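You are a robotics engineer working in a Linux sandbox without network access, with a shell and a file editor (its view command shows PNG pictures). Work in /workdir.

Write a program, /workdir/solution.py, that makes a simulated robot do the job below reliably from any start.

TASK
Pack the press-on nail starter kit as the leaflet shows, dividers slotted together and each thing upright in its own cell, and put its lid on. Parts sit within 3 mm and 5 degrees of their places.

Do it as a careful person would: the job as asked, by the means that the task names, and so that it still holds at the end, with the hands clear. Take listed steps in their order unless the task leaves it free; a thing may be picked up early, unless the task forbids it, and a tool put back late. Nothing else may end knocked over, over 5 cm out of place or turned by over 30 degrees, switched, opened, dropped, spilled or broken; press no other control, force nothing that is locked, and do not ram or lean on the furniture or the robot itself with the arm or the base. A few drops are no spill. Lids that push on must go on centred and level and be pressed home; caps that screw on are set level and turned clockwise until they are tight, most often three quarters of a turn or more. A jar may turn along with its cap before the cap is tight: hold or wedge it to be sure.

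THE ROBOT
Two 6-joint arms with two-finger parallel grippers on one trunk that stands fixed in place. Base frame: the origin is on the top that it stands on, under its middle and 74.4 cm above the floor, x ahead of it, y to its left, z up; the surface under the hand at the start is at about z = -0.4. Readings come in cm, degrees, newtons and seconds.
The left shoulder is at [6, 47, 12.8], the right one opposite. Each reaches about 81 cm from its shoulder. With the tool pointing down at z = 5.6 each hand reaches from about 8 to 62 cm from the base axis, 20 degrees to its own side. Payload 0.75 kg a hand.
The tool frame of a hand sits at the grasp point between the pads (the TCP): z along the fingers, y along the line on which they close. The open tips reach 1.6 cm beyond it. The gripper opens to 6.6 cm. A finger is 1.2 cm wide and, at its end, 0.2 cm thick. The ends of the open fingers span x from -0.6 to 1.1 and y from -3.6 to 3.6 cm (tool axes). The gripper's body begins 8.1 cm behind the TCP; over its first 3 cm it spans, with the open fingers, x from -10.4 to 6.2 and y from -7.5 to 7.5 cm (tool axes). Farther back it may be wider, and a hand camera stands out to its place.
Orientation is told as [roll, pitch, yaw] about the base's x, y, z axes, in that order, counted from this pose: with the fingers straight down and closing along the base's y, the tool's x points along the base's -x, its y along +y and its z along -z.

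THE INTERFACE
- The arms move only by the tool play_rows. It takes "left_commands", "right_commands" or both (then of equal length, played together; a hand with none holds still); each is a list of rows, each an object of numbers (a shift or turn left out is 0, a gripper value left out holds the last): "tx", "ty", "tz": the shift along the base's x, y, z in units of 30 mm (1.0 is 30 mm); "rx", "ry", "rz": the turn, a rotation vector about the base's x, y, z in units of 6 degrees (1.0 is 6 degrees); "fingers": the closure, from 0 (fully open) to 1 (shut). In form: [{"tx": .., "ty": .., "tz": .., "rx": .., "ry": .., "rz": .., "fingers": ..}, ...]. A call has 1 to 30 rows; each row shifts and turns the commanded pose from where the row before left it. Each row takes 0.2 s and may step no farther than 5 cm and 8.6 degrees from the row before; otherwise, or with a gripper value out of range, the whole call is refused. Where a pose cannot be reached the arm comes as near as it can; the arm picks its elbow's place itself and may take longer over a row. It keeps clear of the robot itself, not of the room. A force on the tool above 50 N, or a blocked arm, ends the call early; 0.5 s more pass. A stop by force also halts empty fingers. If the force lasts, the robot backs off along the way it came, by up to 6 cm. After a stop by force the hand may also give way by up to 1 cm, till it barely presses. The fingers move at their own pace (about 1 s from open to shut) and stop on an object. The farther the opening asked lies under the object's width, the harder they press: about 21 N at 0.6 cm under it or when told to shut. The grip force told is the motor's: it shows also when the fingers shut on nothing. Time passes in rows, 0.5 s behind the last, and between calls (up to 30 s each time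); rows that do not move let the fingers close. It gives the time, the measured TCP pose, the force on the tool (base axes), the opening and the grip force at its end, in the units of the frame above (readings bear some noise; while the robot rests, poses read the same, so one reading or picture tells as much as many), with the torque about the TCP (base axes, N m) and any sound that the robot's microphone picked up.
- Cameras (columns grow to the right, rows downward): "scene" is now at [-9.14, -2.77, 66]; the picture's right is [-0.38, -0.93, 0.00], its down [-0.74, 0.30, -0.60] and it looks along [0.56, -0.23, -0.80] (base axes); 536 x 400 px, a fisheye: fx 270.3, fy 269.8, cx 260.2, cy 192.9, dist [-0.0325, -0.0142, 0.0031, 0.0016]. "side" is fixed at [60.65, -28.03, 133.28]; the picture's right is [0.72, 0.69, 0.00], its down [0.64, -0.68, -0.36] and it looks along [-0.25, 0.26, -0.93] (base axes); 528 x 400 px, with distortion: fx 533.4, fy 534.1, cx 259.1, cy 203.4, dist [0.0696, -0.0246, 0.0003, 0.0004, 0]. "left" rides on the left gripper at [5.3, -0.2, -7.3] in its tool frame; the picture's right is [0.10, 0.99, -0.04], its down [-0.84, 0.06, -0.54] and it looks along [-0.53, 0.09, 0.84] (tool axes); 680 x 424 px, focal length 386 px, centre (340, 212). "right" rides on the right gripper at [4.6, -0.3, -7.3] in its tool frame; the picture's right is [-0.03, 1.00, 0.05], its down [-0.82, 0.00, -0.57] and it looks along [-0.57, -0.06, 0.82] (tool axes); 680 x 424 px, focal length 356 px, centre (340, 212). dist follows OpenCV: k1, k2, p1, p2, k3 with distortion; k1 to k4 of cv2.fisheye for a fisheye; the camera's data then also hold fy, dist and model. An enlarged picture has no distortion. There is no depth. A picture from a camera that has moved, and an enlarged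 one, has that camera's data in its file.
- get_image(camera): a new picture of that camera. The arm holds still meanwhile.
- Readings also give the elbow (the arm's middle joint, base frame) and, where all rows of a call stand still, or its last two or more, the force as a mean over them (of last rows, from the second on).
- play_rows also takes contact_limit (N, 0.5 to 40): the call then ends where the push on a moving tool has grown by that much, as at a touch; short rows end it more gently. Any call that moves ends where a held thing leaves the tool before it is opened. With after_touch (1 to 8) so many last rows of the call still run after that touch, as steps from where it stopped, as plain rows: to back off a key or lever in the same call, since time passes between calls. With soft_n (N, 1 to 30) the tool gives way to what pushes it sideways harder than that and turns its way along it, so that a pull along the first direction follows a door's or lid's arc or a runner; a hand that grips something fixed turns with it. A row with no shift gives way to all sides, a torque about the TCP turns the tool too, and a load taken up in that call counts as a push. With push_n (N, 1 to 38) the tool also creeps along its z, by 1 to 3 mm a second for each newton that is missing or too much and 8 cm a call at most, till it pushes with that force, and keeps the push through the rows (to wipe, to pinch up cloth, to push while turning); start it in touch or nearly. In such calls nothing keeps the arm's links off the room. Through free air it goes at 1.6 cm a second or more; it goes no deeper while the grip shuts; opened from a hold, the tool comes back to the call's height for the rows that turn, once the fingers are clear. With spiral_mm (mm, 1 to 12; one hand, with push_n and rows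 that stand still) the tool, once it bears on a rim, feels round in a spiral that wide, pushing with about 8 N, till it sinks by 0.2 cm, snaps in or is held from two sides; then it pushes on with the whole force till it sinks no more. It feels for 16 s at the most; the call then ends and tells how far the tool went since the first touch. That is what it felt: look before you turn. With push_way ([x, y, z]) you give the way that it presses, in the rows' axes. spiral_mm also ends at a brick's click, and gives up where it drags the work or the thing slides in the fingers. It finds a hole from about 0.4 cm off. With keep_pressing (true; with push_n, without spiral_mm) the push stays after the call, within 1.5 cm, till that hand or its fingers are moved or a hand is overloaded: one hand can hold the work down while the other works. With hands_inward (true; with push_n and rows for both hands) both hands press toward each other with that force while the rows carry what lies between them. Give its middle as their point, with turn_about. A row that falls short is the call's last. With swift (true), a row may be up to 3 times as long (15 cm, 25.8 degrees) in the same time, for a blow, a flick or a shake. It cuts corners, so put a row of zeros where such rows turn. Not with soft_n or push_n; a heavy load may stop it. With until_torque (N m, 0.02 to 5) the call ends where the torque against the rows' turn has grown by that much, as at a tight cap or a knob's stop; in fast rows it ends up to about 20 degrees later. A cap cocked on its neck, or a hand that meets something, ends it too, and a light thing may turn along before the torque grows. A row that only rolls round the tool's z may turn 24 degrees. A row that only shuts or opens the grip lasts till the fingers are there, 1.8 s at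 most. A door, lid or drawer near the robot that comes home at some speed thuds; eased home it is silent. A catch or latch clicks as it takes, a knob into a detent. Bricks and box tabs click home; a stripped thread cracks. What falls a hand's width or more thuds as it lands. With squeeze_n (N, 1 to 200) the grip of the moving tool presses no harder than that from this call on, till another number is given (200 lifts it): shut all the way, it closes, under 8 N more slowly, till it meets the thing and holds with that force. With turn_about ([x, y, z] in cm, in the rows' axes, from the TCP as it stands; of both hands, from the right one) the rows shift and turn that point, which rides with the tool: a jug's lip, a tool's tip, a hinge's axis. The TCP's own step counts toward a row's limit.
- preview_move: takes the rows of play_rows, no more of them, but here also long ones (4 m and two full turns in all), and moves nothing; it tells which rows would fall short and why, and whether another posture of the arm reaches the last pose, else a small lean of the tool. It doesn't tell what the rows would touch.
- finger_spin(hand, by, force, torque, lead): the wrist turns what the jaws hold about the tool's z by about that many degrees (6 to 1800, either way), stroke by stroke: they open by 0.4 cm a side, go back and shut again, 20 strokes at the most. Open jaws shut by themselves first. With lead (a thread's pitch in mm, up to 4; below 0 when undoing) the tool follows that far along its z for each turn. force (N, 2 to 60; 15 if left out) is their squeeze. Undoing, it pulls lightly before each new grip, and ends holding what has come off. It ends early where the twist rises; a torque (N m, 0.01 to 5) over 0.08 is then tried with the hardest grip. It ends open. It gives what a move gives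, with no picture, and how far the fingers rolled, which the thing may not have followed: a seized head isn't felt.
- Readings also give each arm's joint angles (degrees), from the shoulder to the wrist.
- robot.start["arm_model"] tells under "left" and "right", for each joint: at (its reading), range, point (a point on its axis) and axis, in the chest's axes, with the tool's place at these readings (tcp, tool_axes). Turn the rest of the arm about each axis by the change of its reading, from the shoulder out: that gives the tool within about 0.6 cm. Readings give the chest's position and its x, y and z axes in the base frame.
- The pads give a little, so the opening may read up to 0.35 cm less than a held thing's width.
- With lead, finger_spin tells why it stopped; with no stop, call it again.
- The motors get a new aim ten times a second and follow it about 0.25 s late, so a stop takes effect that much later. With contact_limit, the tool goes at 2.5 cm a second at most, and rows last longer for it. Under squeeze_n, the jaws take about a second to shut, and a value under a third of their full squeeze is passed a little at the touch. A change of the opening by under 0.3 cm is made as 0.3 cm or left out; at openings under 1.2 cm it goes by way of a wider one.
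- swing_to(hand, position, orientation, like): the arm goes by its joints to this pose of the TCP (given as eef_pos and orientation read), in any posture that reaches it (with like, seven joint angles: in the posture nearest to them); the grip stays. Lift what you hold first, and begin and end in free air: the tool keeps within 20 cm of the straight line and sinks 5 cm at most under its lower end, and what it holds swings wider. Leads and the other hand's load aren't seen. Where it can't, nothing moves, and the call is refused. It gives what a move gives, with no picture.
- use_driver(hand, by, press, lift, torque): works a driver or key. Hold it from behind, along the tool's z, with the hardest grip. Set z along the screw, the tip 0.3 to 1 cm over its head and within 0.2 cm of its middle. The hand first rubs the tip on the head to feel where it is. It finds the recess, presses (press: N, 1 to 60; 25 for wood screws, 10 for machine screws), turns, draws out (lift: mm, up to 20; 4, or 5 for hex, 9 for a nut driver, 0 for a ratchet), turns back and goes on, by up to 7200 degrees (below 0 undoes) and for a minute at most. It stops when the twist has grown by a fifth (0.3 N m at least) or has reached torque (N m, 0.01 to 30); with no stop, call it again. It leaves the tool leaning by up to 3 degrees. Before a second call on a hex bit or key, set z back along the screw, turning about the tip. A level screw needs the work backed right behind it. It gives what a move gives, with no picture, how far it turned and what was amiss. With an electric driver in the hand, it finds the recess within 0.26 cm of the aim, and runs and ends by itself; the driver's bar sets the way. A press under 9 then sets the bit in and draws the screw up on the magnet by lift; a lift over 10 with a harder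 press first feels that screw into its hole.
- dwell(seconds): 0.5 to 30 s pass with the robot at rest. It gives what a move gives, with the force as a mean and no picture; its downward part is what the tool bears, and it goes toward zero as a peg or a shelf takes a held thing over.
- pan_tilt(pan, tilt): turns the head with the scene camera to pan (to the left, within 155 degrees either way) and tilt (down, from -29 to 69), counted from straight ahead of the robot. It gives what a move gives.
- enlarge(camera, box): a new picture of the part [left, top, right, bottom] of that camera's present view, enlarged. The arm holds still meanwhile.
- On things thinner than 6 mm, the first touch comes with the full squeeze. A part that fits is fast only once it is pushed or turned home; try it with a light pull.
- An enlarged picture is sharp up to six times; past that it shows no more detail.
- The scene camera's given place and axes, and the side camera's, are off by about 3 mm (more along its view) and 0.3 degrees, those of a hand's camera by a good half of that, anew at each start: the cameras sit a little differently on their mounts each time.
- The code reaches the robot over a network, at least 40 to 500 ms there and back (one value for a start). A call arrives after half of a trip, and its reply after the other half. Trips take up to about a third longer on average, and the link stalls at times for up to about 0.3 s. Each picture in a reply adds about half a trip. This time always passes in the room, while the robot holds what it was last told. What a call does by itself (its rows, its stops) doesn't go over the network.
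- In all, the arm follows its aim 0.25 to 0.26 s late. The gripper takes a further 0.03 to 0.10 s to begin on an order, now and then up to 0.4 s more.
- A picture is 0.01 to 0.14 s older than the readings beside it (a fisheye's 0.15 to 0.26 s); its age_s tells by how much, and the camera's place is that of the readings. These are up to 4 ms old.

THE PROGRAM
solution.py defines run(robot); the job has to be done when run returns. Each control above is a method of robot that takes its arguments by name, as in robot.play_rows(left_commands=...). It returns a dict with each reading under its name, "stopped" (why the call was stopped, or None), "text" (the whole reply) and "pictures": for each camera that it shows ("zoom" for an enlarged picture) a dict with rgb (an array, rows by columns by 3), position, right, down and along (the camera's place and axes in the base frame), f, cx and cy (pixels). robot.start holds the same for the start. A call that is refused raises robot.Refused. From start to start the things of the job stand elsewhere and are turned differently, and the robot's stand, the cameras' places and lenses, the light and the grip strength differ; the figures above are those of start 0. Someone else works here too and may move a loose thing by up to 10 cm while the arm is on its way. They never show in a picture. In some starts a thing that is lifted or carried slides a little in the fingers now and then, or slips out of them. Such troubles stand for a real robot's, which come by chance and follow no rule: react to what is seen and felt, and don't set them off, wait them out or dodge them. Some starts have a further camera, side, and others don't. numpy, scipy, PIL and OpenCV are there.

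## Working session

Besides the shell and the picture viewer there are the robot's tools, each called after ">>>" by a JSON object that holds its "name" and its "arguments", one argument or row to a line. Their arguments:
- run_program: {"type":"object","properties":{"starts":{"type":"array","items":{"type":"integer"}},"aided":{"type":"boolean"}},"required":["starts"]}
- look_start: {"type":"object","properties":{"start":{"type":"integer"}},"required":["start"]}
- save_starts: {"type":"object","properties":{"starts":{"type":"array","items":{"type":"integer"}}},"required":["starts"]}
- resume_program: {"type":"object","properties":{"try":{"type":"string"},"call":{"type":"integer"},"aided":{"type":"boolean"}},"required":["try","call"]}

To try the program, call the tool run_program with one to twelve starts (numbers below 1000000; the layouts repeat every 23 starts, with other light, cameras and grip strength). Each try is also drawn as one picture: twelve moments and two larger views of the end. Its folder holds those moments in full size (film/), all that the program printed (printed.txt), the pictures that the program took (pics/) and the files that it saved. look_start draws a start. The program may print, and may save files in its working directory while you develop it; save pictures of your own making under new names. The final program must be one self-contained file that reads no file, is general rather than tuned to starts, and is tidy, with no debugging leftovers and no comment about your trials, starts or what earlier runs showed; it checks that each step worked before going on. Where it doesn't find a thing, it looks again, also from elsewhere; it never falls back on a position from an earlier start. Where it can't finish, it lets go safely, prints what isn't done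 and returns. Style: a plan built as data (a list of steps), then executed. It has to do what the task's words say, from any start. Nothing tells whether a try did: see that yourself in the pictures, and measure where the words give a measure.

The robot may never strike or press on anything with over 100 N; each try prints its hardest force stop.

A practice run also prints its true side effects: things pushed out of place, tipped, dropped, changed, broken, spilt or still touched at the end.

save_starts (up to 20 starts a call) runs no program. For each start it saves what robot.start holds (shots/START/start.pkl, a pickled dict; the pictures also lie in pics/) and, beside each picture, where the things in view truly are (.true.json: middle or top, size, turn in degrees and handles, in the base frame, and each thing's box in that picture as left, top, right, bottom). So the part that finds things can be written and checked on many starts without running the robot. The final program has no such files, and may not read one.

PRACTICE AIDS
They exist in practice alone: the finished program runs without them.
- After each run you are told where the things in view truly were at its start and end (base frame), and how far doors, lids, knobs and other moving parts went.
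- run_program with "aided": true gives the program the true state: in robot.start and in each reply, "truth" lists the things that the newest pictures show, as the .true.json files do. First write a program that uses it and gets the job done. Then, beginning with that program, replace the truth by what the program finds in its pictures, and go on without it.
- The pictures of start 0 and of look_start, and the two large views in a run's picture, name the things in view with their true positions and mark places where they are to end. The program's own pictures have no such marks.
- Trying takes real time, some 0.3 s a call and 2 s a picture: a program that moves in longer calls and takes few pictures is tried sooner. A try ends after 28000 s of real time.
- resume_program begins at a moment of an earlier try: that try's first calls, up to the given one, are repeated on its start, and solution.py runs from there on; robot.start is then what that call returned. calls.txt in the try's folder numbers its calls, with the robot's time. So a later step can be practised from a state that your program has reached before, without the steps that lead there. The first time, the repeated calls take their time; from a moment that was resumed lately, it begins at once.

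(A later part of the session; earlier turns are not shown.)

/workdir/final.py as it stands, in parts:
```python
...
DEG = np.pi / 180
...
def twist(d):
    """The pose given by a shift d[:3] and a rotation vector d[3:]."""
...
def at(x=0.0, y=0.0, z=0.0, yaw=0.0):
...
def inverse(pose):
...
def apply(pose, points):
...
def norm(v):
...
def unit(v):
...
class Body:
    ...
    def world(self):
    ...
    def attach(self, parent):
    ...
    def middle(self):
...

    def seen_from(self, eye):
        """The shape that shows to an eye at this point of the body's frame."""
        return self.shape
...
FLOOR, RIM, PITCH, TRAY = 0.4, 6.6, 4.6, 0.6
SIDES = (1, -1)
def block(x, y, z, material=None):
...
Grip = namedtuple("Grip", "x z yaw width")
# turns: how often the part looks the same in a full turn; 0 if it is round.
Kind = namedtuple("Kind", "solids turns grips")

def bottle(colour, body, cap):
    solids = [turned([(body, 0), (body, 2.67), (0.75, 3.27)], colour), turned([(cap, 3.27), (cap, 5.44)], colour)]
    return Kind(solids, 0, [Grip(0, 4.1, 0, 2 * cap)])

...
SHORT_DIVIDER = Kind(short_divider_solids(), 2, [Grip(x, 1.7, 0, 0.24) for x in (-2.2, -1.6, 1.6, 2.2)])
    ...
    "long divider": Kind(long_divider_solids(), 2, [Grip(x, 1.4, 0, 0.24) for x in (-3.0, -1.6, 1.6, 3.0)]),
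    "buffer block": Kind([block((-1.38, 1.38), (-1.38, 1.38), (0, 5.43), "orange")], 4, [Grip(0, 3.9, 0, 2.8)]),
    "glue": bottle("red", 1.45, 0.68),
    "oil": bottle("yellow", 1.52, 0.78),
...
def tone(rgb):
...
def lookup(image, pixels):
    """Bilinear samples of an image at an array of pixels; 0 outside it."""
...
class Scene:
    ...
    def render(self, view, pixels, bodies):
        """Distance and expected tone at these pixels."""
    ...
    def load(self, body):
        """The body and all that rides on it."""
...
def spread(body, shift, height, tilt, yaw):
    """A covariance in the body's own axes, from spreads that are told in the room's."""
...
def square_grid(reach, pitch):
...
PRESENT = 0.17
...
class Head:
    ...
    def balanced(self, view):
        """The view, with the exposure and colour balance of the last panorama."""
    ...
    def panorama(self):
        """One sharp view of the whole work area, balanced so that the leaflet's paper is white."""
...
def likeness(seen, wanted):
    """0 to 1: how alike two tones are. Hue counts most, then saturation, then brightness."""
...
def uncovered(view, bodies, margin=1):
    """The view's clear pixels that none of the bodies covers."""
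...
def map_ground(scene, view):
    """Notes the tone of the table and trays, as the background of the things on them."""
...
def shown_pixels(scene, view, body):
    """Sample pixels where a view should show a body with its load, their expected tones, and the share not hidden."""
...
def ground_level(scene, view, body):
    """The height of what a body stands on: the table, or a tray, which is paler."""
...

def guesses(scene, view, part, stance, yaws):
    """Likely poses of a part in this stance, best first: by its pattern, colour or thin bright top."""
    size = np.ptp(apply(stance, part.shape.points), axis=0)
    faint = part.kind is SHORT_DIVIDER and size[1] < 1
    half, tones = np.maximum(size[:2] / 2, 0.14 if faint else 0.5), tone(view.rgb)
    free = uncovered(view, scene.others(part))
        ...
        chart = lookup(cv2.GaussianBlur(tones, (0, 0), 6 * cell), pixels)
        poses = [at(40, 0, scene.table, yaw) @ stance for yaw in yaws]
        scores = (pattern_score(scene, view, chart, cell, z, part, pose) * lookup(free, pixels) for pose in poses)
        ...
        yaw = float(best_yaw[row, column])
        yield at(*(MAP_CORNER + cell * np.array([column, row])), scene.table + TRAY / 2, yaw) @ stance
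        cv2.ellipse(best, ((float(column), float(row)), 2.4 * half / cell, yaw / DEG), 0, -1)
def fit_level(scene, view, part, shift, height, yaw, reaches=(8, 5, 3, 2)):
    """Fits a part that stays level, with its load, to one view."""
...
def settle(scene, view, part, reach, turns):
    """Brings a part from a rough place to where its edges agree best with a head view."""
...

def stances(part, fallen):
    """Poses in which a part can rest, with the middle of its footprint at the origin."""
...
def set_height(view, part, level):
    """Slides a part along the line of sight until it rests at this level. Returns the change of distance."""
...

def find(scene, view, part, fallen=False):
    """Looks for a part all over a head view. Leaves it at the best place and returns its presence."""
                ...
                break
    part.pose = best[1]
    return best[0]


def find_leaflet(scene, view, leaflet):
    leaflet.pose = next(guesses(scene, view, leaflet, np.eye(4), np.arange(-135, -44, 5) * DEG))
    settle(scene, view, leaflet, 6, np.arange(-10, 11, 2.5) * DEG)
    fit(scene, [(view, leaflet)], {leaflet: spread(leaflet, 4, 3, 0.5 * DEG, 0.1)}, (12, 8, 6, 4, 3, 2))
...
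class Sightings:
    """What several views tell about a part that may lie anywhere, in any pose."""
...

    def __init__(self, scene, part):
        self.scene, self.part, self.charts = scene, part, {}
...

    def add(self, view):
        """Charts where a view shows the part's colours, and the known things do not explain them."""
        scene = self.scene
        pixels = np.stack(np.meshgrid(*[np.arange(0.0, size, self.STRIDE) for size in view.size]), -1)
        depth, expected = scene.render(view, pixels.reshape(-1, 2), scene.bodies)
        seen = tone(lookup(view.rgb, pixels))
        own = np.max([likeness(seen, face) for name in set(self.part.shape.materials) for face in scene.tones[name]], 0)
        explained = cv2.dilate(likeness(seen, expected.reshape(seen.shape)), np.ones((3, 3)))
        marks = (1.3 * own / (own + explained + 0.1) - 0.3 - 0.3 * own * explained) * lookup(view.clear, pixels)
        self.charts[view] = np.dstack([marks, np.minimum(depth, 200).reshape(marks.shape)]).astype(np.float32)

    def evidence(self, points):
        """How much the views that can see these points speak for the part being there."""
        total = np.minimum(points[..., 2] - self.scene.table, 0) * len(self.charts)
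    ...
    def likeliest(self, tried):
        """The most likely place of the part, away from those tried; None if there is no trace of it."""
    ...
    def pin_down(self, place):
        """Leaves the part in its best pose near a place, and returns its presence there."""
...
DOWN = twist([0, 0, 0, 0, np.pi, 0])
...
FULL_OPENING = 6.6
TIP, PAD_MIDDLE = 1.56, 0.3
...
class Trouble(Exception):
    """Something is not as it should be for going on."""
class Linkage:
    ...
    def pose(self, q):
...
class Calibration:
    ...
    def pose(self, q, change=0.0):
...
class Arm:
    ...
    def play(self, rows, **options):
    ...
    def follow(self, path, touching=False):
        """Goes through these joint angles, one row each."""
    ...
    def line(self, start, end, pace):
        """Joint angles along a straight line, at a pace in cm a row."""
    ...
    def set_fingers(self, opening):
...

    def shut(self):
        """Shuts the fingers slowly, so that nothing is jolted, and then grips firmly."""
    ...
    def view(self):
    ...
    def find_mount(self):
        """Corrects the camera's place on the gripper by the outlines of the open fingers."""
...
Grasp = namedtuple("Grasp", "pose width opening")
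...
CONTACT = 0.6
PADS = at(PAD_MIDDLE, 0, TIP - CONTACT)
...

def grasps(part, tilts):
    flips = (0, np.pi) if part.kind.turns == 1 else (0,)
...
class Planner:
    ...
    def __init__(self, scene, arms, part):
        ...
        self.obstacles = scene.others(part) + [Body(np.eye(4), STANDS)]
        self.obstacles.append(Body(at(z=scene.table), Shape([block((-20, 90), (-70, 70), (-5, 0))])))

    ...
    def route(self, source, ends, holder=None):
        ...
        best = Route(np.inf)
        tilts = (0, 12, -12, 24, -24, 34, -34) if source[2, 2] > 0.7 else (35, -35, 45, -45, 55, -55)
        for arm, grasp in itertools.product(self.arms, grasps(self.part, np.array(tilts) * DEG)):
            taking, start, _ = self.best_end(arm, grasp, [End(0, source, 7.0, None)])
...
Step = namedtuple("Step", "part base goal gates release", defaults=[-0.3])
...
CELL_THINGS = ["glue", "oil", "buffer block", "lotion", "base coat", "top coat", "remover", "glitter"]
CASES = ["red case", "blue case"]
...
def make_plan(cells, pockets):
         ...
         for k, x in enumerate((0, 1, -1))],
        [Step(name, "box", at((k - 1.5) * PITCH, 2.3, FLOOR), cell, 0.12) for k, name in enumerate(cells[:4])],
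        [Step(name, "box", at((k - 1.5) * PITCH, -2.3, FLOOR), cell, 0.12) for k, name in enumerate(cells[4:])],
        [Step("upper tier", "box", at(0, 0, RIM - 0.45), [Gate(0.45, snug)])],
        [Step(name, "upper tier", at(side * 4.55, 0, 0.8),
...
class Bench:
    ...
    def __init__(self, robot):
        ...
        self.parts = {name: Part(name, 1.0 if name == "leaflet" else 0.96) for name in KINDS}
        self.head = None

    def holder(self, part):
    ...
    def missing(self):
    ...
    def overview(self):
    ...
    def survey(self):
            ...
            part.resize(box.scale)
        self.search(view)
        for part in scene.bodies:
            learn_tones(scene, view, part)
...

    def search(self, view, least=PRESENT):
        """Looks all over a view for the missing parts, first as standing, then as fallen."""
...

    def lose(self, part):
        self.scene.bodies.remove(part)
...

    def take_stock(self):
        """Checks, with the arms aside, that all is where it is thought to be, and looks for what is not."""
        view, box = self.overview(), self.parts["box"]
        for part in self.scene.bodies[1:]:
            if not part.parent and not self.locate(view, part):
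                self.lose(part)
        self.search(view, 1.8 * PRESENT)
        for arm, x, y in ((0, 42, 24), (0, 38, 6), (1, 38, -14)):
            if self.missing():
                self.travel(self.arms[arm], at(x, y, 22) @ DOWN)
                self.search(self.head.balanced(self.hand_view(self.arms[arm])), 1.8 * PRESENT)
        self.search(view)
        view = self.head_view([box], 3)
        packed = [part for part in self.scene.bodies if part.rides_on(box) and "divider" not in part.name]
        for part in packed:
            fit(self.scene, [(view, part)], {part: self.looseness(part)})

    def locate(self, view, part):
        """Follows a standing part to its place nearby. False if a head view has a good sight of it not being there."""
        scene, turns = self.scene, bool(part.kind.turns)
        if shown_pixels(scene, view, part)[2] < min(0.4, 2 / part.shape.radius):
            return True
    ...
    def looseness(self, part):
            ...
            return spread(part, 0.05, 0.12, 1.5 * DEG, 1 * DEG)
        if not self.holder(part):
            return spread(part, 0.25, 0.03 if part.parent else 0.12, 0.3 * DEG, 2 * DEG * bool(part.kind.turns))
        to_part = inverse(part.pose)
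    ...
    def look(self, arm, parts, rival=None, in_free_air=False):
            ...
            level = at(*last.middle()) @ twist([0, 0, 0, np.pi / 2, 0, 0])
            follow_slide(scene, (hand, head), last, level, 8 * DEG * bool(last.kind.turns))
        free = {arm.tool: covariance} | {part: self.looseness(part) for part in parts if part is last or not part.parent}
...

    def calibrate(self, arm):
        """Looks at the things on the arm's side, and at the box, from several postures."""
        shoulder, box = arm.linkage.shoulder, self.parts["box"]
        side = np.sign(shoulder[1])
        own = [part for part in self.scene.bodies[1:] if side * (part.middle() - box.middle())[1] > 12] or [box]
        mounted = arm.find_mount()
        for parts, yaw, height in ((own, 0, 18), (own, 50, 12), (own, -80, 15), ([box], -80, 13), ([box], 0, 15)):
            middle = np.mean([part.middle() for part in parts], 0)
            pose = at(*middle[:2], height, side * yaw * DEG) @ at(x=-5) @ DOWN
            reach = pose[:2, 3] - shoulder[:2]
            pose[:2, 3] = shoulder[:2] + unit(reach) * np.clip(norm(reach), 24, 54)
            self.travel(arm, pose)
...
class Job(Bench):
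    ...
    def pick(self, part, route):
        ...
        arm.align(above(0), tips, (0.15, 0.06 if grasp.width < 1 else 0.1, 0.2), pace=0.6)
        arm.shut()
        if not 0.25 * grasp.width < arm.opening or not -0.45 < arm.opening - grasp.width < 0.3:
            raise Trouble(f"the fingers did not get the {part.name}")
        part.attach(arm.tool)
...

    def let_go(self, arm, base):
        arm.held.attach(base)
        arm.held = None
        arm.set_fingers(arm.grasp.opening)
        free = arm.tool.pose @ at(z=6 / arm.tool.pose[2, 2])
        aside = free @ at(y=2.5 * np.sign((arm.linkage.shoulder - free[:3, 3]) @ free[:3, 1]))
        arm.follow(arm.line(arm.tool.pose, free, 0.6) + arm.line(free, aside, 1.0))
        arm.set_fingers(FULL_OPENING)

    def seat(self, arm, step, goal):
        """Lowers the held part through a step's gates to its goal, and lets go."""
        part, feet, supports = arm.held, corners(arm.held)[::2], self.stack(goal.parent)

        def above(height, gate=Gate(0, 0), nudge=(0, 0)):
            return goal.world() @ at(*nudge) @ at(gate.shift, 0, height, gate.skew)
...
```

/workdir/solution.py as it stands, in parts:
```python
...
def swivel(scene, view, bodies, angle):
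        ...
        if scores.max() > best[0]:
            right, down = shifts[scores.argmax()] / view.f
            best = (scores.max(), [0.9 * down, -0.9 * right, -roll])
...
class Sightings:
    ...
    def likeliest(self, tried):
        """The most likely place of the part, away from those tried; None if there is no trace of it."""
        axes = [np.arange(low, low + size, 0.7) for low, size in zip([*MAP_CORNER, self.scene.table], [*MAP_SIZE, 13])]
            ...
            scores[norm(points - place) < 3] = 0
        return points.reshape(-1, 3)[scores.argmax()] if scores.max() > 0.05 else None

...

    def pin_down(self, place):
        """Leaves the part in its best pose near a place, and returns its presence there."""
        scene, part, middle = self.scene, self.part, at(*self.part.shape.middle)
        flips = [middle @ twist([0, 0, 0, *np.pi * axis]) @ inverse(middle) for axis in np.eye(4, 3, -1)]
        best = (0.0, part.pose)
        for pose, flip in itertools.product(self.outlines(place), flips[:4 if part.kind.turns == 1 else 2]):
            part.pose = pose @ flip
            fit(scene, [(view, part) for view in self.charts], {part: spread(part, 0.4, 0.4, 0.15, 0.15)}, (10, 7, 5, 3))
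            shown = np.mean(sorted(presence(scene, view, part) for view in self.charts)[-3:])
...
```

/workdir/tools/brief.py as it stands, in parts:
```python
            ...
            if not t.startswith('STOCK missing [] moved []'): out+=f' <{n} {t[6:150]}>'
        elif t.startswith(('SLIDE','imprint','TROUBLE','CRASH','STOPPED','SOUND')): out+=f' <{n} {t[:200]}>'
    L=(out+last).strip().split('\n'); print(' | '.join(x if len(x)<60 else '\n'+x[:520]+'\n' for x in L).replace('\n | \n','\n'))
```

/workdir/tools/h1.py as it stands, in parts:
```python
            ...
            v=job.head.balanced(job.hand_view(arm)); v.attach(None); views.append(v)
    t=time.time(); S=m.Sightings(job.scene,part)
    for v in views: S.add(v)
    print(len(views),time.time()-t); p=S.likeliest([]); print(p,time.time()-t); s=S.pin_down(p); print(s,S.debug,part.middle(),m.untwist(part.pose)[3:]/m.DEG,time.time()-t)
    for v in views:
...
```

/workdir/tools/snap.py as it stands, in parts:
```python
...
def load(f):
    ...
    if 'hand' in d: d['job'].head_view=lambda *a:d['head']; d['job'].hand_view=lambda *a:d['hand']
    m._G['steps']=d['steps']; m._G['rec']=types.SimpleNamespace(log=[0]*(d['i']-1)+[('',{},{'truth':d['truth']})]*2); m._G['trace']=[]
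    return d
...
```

View /workdir/pics/m.png

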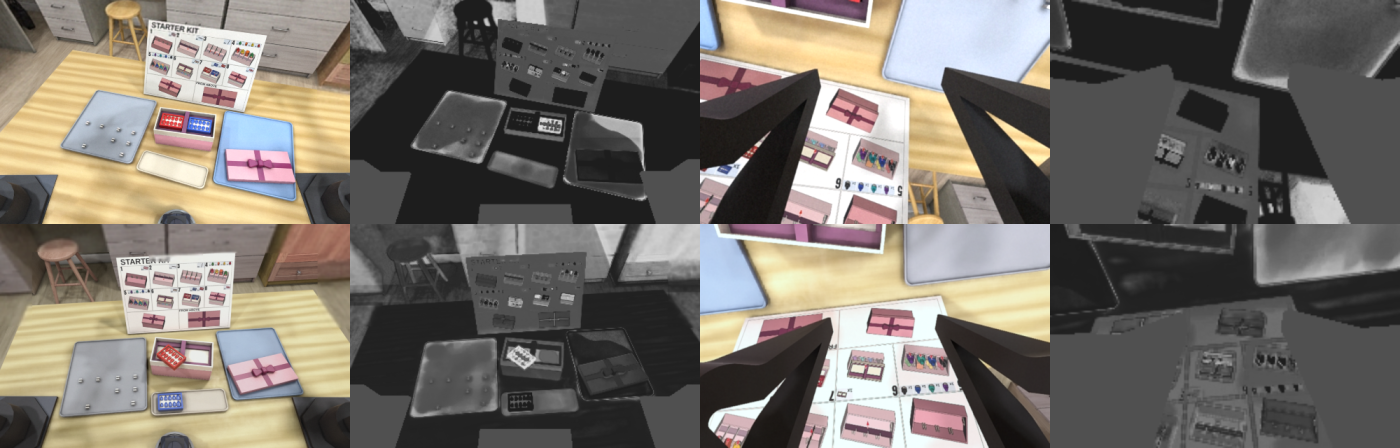

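```bash
cd /workdir/tools && cat > e5.py <<'E'
from ed import *
redef('    def __init__(self, scene, part):','''
    def __init__(self, scene, part, panorama):
        self.scene, self.part, self.charts = scene, part, {}
        self.random = np.random.default_rng(0)
        self.tones = [face for material in sorted(set(part.shape.materials)) for face in scene.tones[material]]
        self.commonness = [0.08 + 10 * likeness(tone(panorama.rgb[::9, ::9]), face).mean() for face in self.tones]
        self.add(panorama)
''')
redef('    def add(self, view):','''
    def add(self, view):
        """Charts where a view shows the part's colours while the known things do not explain them."""
        pixels = np.stack(np.meshgrid(*[np.arange(0.0, size, self.STRIDE) for size in view.size]), -1)
        depth, expected = self.scene.render(view, pixels.reshape(-1, 2), self.scene.bodies)
        seen = tone(lookup(view.rgb, pixels))
        explained = np.max([likeness(seen, np.roll(expected.reshape(seen.shape), shift, (0, 1)))
                            for shift in square_grid(2, 2)], 0)
        alike = [likeness(seen, face) for face in self.tones]
        marks = np.max([own / (own + 3 * explained + common) for own, common in zip(alike, self.commonness)], 0)
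        marks = (marks - 0.4 * np.exp(-10 * np.max(alike, 0))) * lookup(view.clear, pixels)
        self.charts[view] = np.dstack([marks, np.minimum(depth, 200).reshape(marks.shape)]).astype(np.float32)
''')
redef('    def shut(self):','''
    def shut(self, width):
        """Grips firmly. A thick thing is met slowly first, so that it is not jolted."""
        for squeeze in (5, 200) if width > 0.6 else (200,):
            self.play([{"fingers": 1.0}], squeeze_n=squeeze)
''')
sub('arm.shut()','arm.shut(grasp.width)')
redef('    def let_go(self, arm, base):','''
    def let_go(self, arm, base):
        """Leaves the held part on a base. The fingers open wide only when they are above both."""
        top = max(apply(part.world(), part.shape.points)[:, 2].max() for part in [arm.held, *self.stack(base)])
        arm.held.attach(base)
        arm.held = None
        arm.set_fingers(arm.grasp.opening)
        tip = apply(arm.tool.pose, [0, 0, TIP])
        free = arm.tool.pose @ at(z=max(top + 2.2 - tip[2], 6) / min(arm.tool.pose[2, 2], -0.7))
        free[2, 3] = max(free[2, 3], top + 3)
        aside = free @ at(y=2.5 * np.sign((arm.linkage.shoulder - free[:3, 3]) @ free[:3, 1]))
        arm.follow(arm.line(arm.tool.pose, free, 0.6) + arm.line(free, aside, 1.0))
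        arm.set_fingers(FULL_OPENING)
''')
E
python3 e5.py; cd ..; sed -i 's/S=m.Sightings(job.scene,part)/S=m.Sightings(job.scene,part,views[0])/; s/for v in views: S.add(v)/for v in views[1:]: S.add(v)/' tools/h1.py; sh tools/build.sh; python3 tools/h1.py
```

```text
1786 final.py
4 0.4692251682281494
[ 51.10 -13.50  12.10] 0.5664825439453125
0.03975388480261759 [0.72 0.72 0.72 0.68] [ 49.60 -14.05  14.39] [-74.78  27.97  21.77] 2.1680595874786377
4 0.46619200706481934
[39.20 12.40 -0.50] 0.5699248313903809
0.08410996921435872 [0.56 0.57 0.57 0.57] [38.61 13.93  0.22] [-119.46 -131.93   -3.84] 2.5304739475250244
written
```

```bash
cd /workdir/tools && cat > e6.py <<'E'
from ed import *
sub('''        marks = (marks - 0.4 * np.exp(-10 * np.max(alike, 0))) * lookup(view.clear, pixels)
''','''        marks -= 0.4 * np.exp(-10 * np.max(alike, 0))
        marks *= lookup(uncovered(view, [body for body in self.scene.bodies if body.name == "leaflet"]), pixels)
''')
sub('''        part.pose = best[1]
        return best[0]
''','''        part.pose = best[1]
        if part.tilt() < 4 * DEG or not part.kind.turns:
            x, y = part.pose[:2, 0 if part.kind.turns else 2]
            lean = twist([0, 0, 0, 0, part.tilt() * (part.tilt() > 4 * DEG), 0])
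            part.pose = at(*part.middle(), np.arctan2(y, x)) @ lean @ inverse(middle)
        return best[0]
''')
sub('''    def seen_from(self, eye):
        """From above''','''    def tilt(self):
        return np.arccos(np.clip(self.world()[2, 2], -1, 1))

    def tumbled(self):
        return self.tilt() > 4 * DEG

    def has_yaw(self):
        return bool(self.kind.turns) or self.tumbled()

    def seen_from(self, eye):
        """From above''')
sub("    return Kind(solids, 0, [Grip(0, 4.1, 0, 2 * cap)])","    return Kind(solids, 0, [Grip(0, 4.1, 0, 2 * cap)], [Grip(0, 1.2, 0, 2 * body)])")
sub('''# turns: how often the part looks the same in a full turn; 0 if it is round.
Kind = namedtuple("Kind", "solids turns grips")''','''# turns: how often the part looks the same in a full turn; 0 if it is round. Spare grips are for when it has tumbled.
Kind = namedtuple("Kind", "solids turns grips spare_grips", defaults=[[]])''')
sub('''"orange")], 4, [Grip(0, 3.9, 0, 2.8)]),''','''"orange")], 4,
                         [Grip(0, 3.9, 0, 2.8)], [Grip(0, 2.4, 0, 2.8)]),''')
redef('def grasps(part, tilts):','''
def grasps(part):
    flips = (0, np.pi) if part.kind.turns == 1 else (0,)
    grips, tilts = part.kind.grips, (0, 12, -12, 24, -24, 34, -34)
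    if part.tumbled():
        grips, tilts = grips + part.kind.spare_grips, range(-80, 81, 10)
    for grip, flip, tilt in itertools.product(grips, flips, tilts):
        spot = at(grip.x * part.scale, 0, grip.z * part.scale + CONTACT, grip.yaw + flip)
        pose = spot @ twist([0, 0, 0, 0, tilt * DEG, 0]) @ DOWN @ inverse(PADS)
        width = grip.width * part.scale
        yield Grasp(pose, width, max(width + 0.7, 1.3))
''')
sub('''        tilts = (0, 12, -12, 24, -24, 34, -34) if source[2, 2] > 0.7 else (35, -35, 45, -45, 55, -55)
        for arm, grasp in itertools.product(self.arms, grasps(self.part, np.array(tilts) * DEG)):''','''        for arm, grasp in itertools.product(self.arms, grasps(self.part)):''')
sub("block((-20, 90), (-70, 70), (-5, 0))","block((-20, 90), (-70, 70), (-5, TRAY / 2))")
redef('def stances(part, fallen):','')
redef('def find(scene, view, part, fallen=False):','''
def find(scene, view, part):
    """Looks for a standing part all over a head view. Leaves it at the best place and returns its presence."""
    thin, turns = part.shape.high[1] < 0.5, part.kind.turns
    step = (3 if thin else 10) * DEG
    yaws = np.arange(-np.pi, 2 * np.pi / turns - np.pi, step) if turns else [0]
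    trials = step * np.arange(-5, 5, 0.5) if turns == 4 else step * np.arange(-1.5, 2, 0.5)
    best = (0.0, part.pose)
    for part.pose in guesses(scene, view, part, yaws):
        settle(scene, view, part, (0.3 if thin else 1.2) + 0.1 * part.shape.radius, trials if turns else [0])
        best = max(best, (presence(scene, view, part), part.pose), key=lambda entry: entry[0])
        if best[0] > 0.5:
            break
    part.pose = best[1]
    return best[0]
''')
sub('''def guesses(scene, view, part, stance, yaws):
    """Likely poses of a part in this stance, best first: by its pattern, colour or thin bright top."""
    size = np.ptp(apply(stance, part.shape.points), axis=0)
    faint = part.kind is SHORT_DIVIDER and size[1] < 1
''','''def guesses(scene, view, part, yaws):
    """Likely poses of a standing part, best first: by its pattern, colour or thin bright top."""
    size, faint = part.shape.high - part.shape.low, part.kind is SHORT_DIVIDER
''')
sub("poses = [at(40, 0, scene.table, yaw) @ stance for yaw in yaws]","poses = [at(40, 0, scene.table, yaw) for yaw in yaws]")
sub("scene.table + TRAY / 2, yaw) @ stance","scene.table + TRAY / 2, yaw)")
sub("guesses(scene, view, leaflet, np.eye(4), np.arange","guesses(scene, view, leaflet, np.arange")
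redef('    def search(self, view, least=PRESENT):','''
    def search(self, view, wanted, least=PRESENT):
        """Looks all over a head view for parts that stand on the table or a tray."""
        scene = self.scene
        for part in wanted:
            last_seen = part.pose
            if find(scene, view, part) > least:
                scene.bodies.append(part)
            else:
                part.pose = last_seen
        for part in wanted:
            if part in scene.bodies:
                set_height(view, part, scene.table if part.name == "box" else ground_level(scene, view, part))
                fit_level(scene, view, part, 1, 0, 0.1, (3, 2))

    def hover(self, arm, point, yaw, height):
        """Brings a hand camera to where it looks at a point, or as near as the arm easily reaches."""
        shoulder = arm.linkage.shoulder[:2]
        pose = at(*point[:2], height, yaw) @ at(x=-5) @ DOWN
        reach = pose[:2, 3] - shoulder
        pose[:2, 3] = shoulder + unit(reach) * np.clip(norm(reach), 24, 54)
        self.travel(arm, pose)

    def peer(self, point, turn):
        """A view of a point from the nearer empty hand, turned aside from the line of its arm."""
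        arm = min(self.arms, key=lambda arm: (bool(arm.held), norm(point - arm.linkage.shoulder)))
        x, y, _ = point - arm.linkage.shoulder
        self.hover(arm, point, np.arctan2(y, x) + turn, 14 + point[2] / 2)
        view = self.head.balanced(self.hand_view(arm))
        view.attach(None)
        return view

    def hunt(self, panorama, part):
        """Looks for a part in any pose with the hand cameras: where it was last, and then elsewhere."""
        sightings, tried = Sightings(self.scene, part, panorama), []
        lookouts = self.parts["box"].middle() + [(0, 0, 0), (0, 22, 0), (0, -22, 0), (8, 0, 0)]
        for lookout in [part.middle()] * (part in self.astray) + list(lookouts):
            sightings.add(self.peer(lookout, 0))
            tried.append(sightings.likeliest(tried))
            for side in SIDES:
                sightings.add(self.peer(tried[-1], side * 90 * DEG))
            if sightings.pin_down(tried[-1]) > PRESENT:
                self.scene.bodies.append(part)
                break
        self.astray.discard(part)
''')
sub("        self.search(view)\n        for part in scene.bodies:","        self.search(view, self.missing())\n        for part in scene.bodies:")
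sub("        self.head = None\n","        self.head, self.astray = None, set()\n")
redef('    def lose(self, part):','''
    def lose(self, part, astray=True):
        """Notes that a part has to be looked for. If it is astray, it may have tumbled."""
        self.scene.bodies.remove(part)
        part.attach(None)
        if astray:
            self.astray.add(part)
''')
redef('    def take_stock(self):','''
    def take_stock(self):
        """Checks, with the arms aside, that all is where it is thought to be, and looks for what is not."""
        view, box = self.overview(), self.parts["box"]
        for part in self.scene.bodies[1:]:
            if not part.parent and not self.locate(view, part):
                self.lose(part, astray=False)
        self.search(view, [part for part in self.missing() if part not in self.astray], 1.8 * PRESENT)
        self.search(view, [part for part in self.missing() if part is box])
        close = self.head_view([box], 3)
        for part in self.scene.load(box):
            if "divider" not in part.name:
                fit(self.scene, [(close, part)], {part: self.looseness(part)})
        for part in self.missing():
            if part is not box:
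                self.hunt(view, part)
        self.search(view, self.missing())
        if not self.missing():
            map_ground(self.scene, view)
''')
sub("        scene, turns = self.scene, bool(part.kind.turns)\n        if shown","        scene, turns = self.scene, part.has_yaw()\n        if shown")
sub('''        if not self.holder(part):
            return spread(part, 0.25, 0.03 if part.parent else 0.12, 0.3 * DEG, 2 * DEG * bool(part.kind.turns))''','''        if not part.parent and part.tumbled():
            return spread(part, 0.25, 0.15, 3 * DEG, 3 * DEG)
        if not self.holder(part):
            return spread(part, 0.25, 0.03 if part.parent else 0.12, 0.3 * DEG, 2 * DEG * part.has_yaw())''')
sub("level, 8 * DEG * bool(last.kind.turns))","level, 8 * DEG * last.has_yaw())")
redef('    def calibrate(self, arm):','''
    def calibrate(self, arm):
        """Looks at the things on the arm's side, and at the box, from several postures."""
        side, box = np.sign(arm.linkage.shoulder[1]), self.parts["box"]
        own = [part for part in self.scene.bodies[1:] if side * (part.middle() - box.middle())[1] > 12] or [box]
        mounted = arm.find_mount()
        for parts, yaw, height in ((own, 0, 18), (own, 50, 12), (own, -80, 15), ([box], -80, 13), ([box], 0, 15)):
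            self.hover(arm, np.mean([part.middle() for part in parts], 0), side * yaw * DEG, height)
            mounted = mounted or arm.find_mount()
            self.look(arm, parts)
''')
sub('''            raise Trouble(f"the fingers did not get the {part.name}")''','''            self.lose(part)
            raise Trouble(f"the fingers did not get the {part.name}")''')
sub('''        [Step(name, "box", at((k - 1.5) * PITCH, 2.3, FLOOR), cell, 0.12) for k, name in enumerate(cells[:4])],
        [Step(name, "box", at((k - 1.5) * PITCH, -2.3, FLOOR), cell, 0.12) for k, name in enumerate(cells[4:])],
''','''        [Step(name, "box", at((k % 4 - 1.5) * PITCH, (0.5 - k // 4) * PITCH, FLOOR), cell, 0.12)
         for k, name in enumerate(cells)],
''')
E
python3 e6.py; cd ..; cat >> src/dbg.py <<'E'
def _pd(o,S,place):
    r=o(S,place); p=S.part
    L=[t for n,k,q in _G['rec'].log[-3:] for t in q.get('truth',[]) if p.name.startswith(_TN.get(t['name'],t['name'])) or (t['name']=='nail case' and 'case' in p.name)]
    t=min(L,key=lambda t:norm(t['centre']-p.middle())) if L else None
    _T('HUNT',p.name[:3],len(S.charts),'p%.0f'%(100*r),p.middle().round(1).tolist(),'tilt %.0f'%(p.tilt()/DEG),*(['true',t['centre'],t['tilt']] if t else [])); return r
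_wrap(Sightings,'pin_down',_pd)
def _col(o,job,arm,parts,*a,**k):
    r=o(job,arm,parts,*a,**k)
    if not arm.held and _G['fit']:
        c=[]
        for v in dict.fromkeys(v for v,_ in _G['fit']):
            px,tn,_=shown_pixels(job.scene,v,parts[-1]); c.append(int(100*likeness(tone(lookup(v.rgb,px)),tn).mean()) if len(px)>5 else -1)
        _G['trace'][-1]+=f' col{c}'
    return r
_wrap(Bench,'look',_col)
E
cat > src/drop.py <<'E'


# ---- practice only: lets things fall on purpose, to exercise the recovery
_D={'rng':None,'plan':{}}
_ODDS={'div':0,'cell':.4,'big':.55}
def _dpick(o,job,part,route):
    if _D['rng'] is None: _D['rng']=np.random.default_rng(int(abs(sum(job.robot.start['left_eef_pos']))*100))
    R=_D['rng']
    if part.name not in _D['plan']:
        p=_ODDS['div' if 'divider' in part.name else 'cell' if part.name in CELL_THINGS else 'big']
        _D['plan'][part.name]=[int(R.choice([0,1,1,1,1,2])),R.uniform(.15,1)] if R.random()<p else None
    return o(job,part,route)
_wrap(Job,'pick',_dpick)
def _dfollow(o,arm,path,*a,**k):
    d=arm.held and _D['plan'].get(arm.held.name)
    if d and d[0]==0:
        _D['plan'][arm.held.name]=None; n=min(int(d[1]*len(path)),len(path)-1)
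        rows=[dict(r) for r in arm.motors.rows(arm.q,path[:n+3])]; rows[min(n,len(rows)-1)]['fingers']=float(max(0,1-(arm.opening+1.0)/6.6))
        for f in range(0,len(rows),30): arm.play(rows[f:f+30])
        _T('DROP',arm.held.name[:3],n,len(path),arm.held.middle().round(0).tolist())
        arm.follow(arm.line(arm.tool.pose,at(z=4)@arm.tool.pose,1.0)); arm.play([{'fingers':1.0}])
        raise Trouble('dropped')
    if d: d[0]-=1
    return o(arm,path,*a,**k)
_wrap(Arm,'follow',_dfollow)
def _dcomplete(o,job,stage):
    stage=list(stage)
    while stage:
        try: return o(job,stage)
        except Trouble:
            bad=[s for s in stage if not job.is_done(s,.3)][:1]
            if not bad or bad[0].part not in CELL_THINGS+CASES or any(a.held for a in job.arms): raise
            _T('CRASH skip',bad[0].part); stage=[s for s in stage if s is not bad[0]]
            if job.parts[bad[0].part] in job.missing(): _G['steps'].pop(bad[0].part); job.parts.pop(bad[0].part)
_wrap(Job,'complete',_dcomplete)
E
sed -i "s/'SLIDE','imprint',/'SLIDE','HUNT','DROP',/; s/x\[:520\]/x[:700]/" tools/brief.py; sh tools/build.sh; cat tools/dry.py | head -50
```

```text
1830 final.py
# dry run: perfect arms, real survey pictures, no looks
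import sys; sys.path.insert(0,'/workdir/tools')
from load import load
import os,time; os.chdir('/tmp')
exec(compile(open('/workdir/solution.py').read(),'/workdir/solution.py','exec'))
class Fake:
    class Refused(Exception): pass
    def __init__(s,d):
        log,P=load(d); s.start=dict(log[0][2]); s.start['pictures']={h:{**p,'rgb':cv2.imread(f'{d}/pics/000_{h}.png')[:,:,::-1].copy()} for h,p in s.start['pictures'].items()}
        s.Z=[p for i,c,r,p in P if c=='scene+'][:7]; s.k=0; s.S=P[0][3]; s.r=dict(s.start); s.M={}
        for h in('left','right'): s.M[h]=Arm(s,h)
        s.rows=0
    def pan_tilt(s,**k): return s.r
    dwell=pan_tilt
    def get_image(s,camera): return {'pictures':{camera:s.S if camera=='scene' else s.start['pictures'][camera]}}
    def enlarge(s,**k): s.k+=1; return {'pictures':{'zoom':s.Z[(s.k-1)%7]}}
    def play_rows(s,**k):
        h='left' if 'left_commands' in k else 'right'; a=s.M[h]; m=a.motors; r=s.r=dict(s.r); s.rows+=len(k[h+'_commands'])+3
        for row in k[h+'_commands']:
            d=np.array([row.get(x,0) for x in('tx','ty','tz','rx','ry','rz')]); assert norm(d[:3])<5/3 and norm(d[3:])<8.6/6
            m.command[:3,3]+=3*d[:3]; m.command[:3,:3]=twist(d*6*DEG)[:3,:3]@m.command[:3,:3]
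            c=a.linkage.solve(m.command); c-=m.state[6:12]*a.linkage.levers(c); a.q=np.clip(a.q,c-m.state[12:],c+m.state[12:])
            if 'fingers' in row: r[h+'_gripper_width']=max(6.6*(1-row['fingers']),_G.get('w',0))
        P=a.linkage.pose(a.q); r[h+'_eef_pos']=P[:3,3]; r[h+'_orientation']=Rotation.from_matrix((P@DOWN)[:3,:3]).as_euler('xyz',degrees=True); return r
Job.look=lambda *a,**k:True
Job.take_stock=lambda *a,**k:True

def _p(o,job,part,route): _G['w']=route.grasp.width; return o(job,part,route)
_wrap(Job,'pick',_p)
for d in sys.argv[1:]:
    _G['trace']=[]; f=Fake('/workdir/'+d); run(f); print(d,'sim s',f.rows*.2)
    print(''.join(('\n' if 'STEP' in l else ' ')+l.split(' ',2)[2] for l in _G['trace'] if 'pick' in l or 'STEP' in l or 'CRASH' in l or 'TROUBLE' in l))
```

```bash
cd /workdir/tools && cat > e7.py <<'E'
from ed import *
sub('''away from those tried; None if there is no trace of it."""''','''away from those tried."""''')
sub("[scores.argmax()] if scores.max() > 0.05 else None","[scores.argmax()]")
sub("    def pin_down(self, place):\n        \"\"\"Leaves the part in its best pose near a place,","    def pin_down(self, place, guess):\n        \"\"\"Leaves the part in its best pose near a place or a guessed pose,")
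sub('''        for pose, flip in itertools.product(self.outlines(place), flips[:4 if part.kind.turns == 1 else 2]):
            part.pose = pose @ flip
''','''        for part.pose in [guess] + [pose @ flip for pose in self.outlines(place) for flip in flips]:
''')
sub("for axis in np.eye(4, 3, -1)]","\n                 for axis in np.eye(4 if part.kind.turns == 1 else 2, 3, -1)]")
sub('''        lookouts = self.parts["box"].middle() + [(0, 0, 0), (0, 22, 0), (0, -22, 0), (8, 0, 0)]
        for lookout in [part.middle()] * (part in self.astray) + list(lookouts):
''','''        guess, lookouts = part.pose, self.parts["box"].middle() + [(0, 0, 0), (0, 22, 0), (0, -22, 0), (8, 0, 0)]
        if find(self.scene, panorama, part) > PRESENT or part not in self.astray:
            guess = part.pose
        for lookout in [apply(guess, part.shape.middle), *lookouts]:
''')
sub("sightings.pin_down(tried[-1])","sightings.pin_down(tried[-1], guess)")
E
python3 e7.py; cd ..; sed -i 's/def _pd(o,S,place):/def _pd(o,S,*a):/; s/r=o(S,place); p=S.part/r=o(S,*a); p=S.part/' src/dbg.py; sed -i 's/p=S.likeliest(\[\])/p=part.middle()/; s/S.pin_down(p)/S.pin_down(p,part.pose)/' tools/h1.py; sh tools/build.sh; python3 tools/h1.py; cat src/drop.py >> solution.py; python3 tools/dry.py runs/016_start5 | cut -c1-200 | tail -22
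```

```text
1832 final.py
4 0.5547237396240234
[30.64 -7.63  8.45] 0.5547640323638916
short divider 1 left 0.24 tilt 0 (23 26 yaw 95 bend 122) (27 -2 yaw -6 bend 52)
short divider 2 left 3.91 tilt 12 (24 14 yaw 95 bend 91) (27 -7 yaw -6 bend 41)
short divider 3 left 0.03 tilt 0 (21 15 yaw -44 bend 106) (31 2 yaw -6 bend 59)
glue left 0.47 tilt 0 (37 14 yaw 1 bend 77) (32 4 yaw -6 bend 62) dropped
glue
oil left 0.37 tilt 12 (29 26 yaw -1 bend 118) (31 -1 yaw -6 bend 58)
buffer block left 1.70 tilt 24 (36 21 yaw -14 bend 111) (31 -5 yaw -6 bend 50) dropped
buffer block
lotion left 1.89 tilt 24 (44 22 yaw -0 bend 96) (30 -9 yaw -51 bend 51) dropped
lotion
base coat left 0.60 tilt 12 (30 13 yaw -1 bend 83) (27 4 yaw -51 bend 56)
top coat left 0.00 tilt 0 (29 32 yaw -1 bend 120) (27 -0 yaw -6 bend 58) dropped
top coat
remover left 0.68 tilt 12 (36 26 yaw 0 bend 109) (26 -5 yaw -21 bend 54)
glitter left 2.76 tilt 24 (28 18 yaw -0 bend 87) (26 -8 yaw 69 bend 53)
upper tier right 0.00 tilt 0 (39 -27 yaw 6 bend 98) (29 -3 yaw -6 bend 60) dropped
upper tier
red case right 2.42 tilt 0 (16 -9 yaw -78 bend 96) (29 2 yaw 84 bend 41)
blue case right 1.92 tilt 0 (15 2 yaw 94 bend 67) (28 -7 yaw -96 bend 75) dropped
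blue case
lid right 0.31 tilt 0 (25 -28 yaw -75 bend 122) (29 -2 yaw 84 bend 57) dropped
lidTraceback (most recent call last):
  File "/workdir/tools/h1.py", line 17, in <module>
    print(len(views),time.time()-t); p=part.middle(); print(p,time.time()-t); s=S.pin_down(p,part.pose); print(s,S.debug,part.middle(),m.untwist(part.pose)[3:]/m.DEG,time.time()-t)
                                                                                ~~~~~~~~~~^^^^^^^^^^^^^
  File "sol", line 1863, in <lambda>
  File "sol", line 1948, in _pd
TypeError: cannot unpack non-iterable int object
```

```bash
cd /workdir && sed -i "s/log=\[0\]\*(d\['i'\]-1)+\[('',{},{'truth':d\['truth'\]})\]\*2/log=[('',{},{})]*(d['i']-1)+[('',{},{'truth':d['truth']})]*2/" tools/snap.py; python3 tools/h1.py; tail -3 solution.py
```

```text
4 0.5253264904022217
[30.64 -7.63  8.45] 0.5253667831420898
0.19331546624458917 [0.67 0.67 0.67 0.66] [30.20 -7.58  7.70] [  -0.00   -0.00 -101.41] 2.3457343578338623
4 0.45812225341796875
[26.71  1.29 11.63] 0.45816683769226074
0.1795698000555771 [0.48 0.48 0.49 0.48] [26.16  1.15  9.84] [  -0.00   -0.00 -133.07] 2.5648531913757324
written
            _T('CRASH skip',bad[0].part); stage=[s for s in stage if s is not bad[0]]
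            if job.parts[bad[0].part] in job.missing(): _G['steps'].pop(bad[0].part); job.parts.pop(bad[0].part)
_wrap(Job,'complete',_dcomplete)
```

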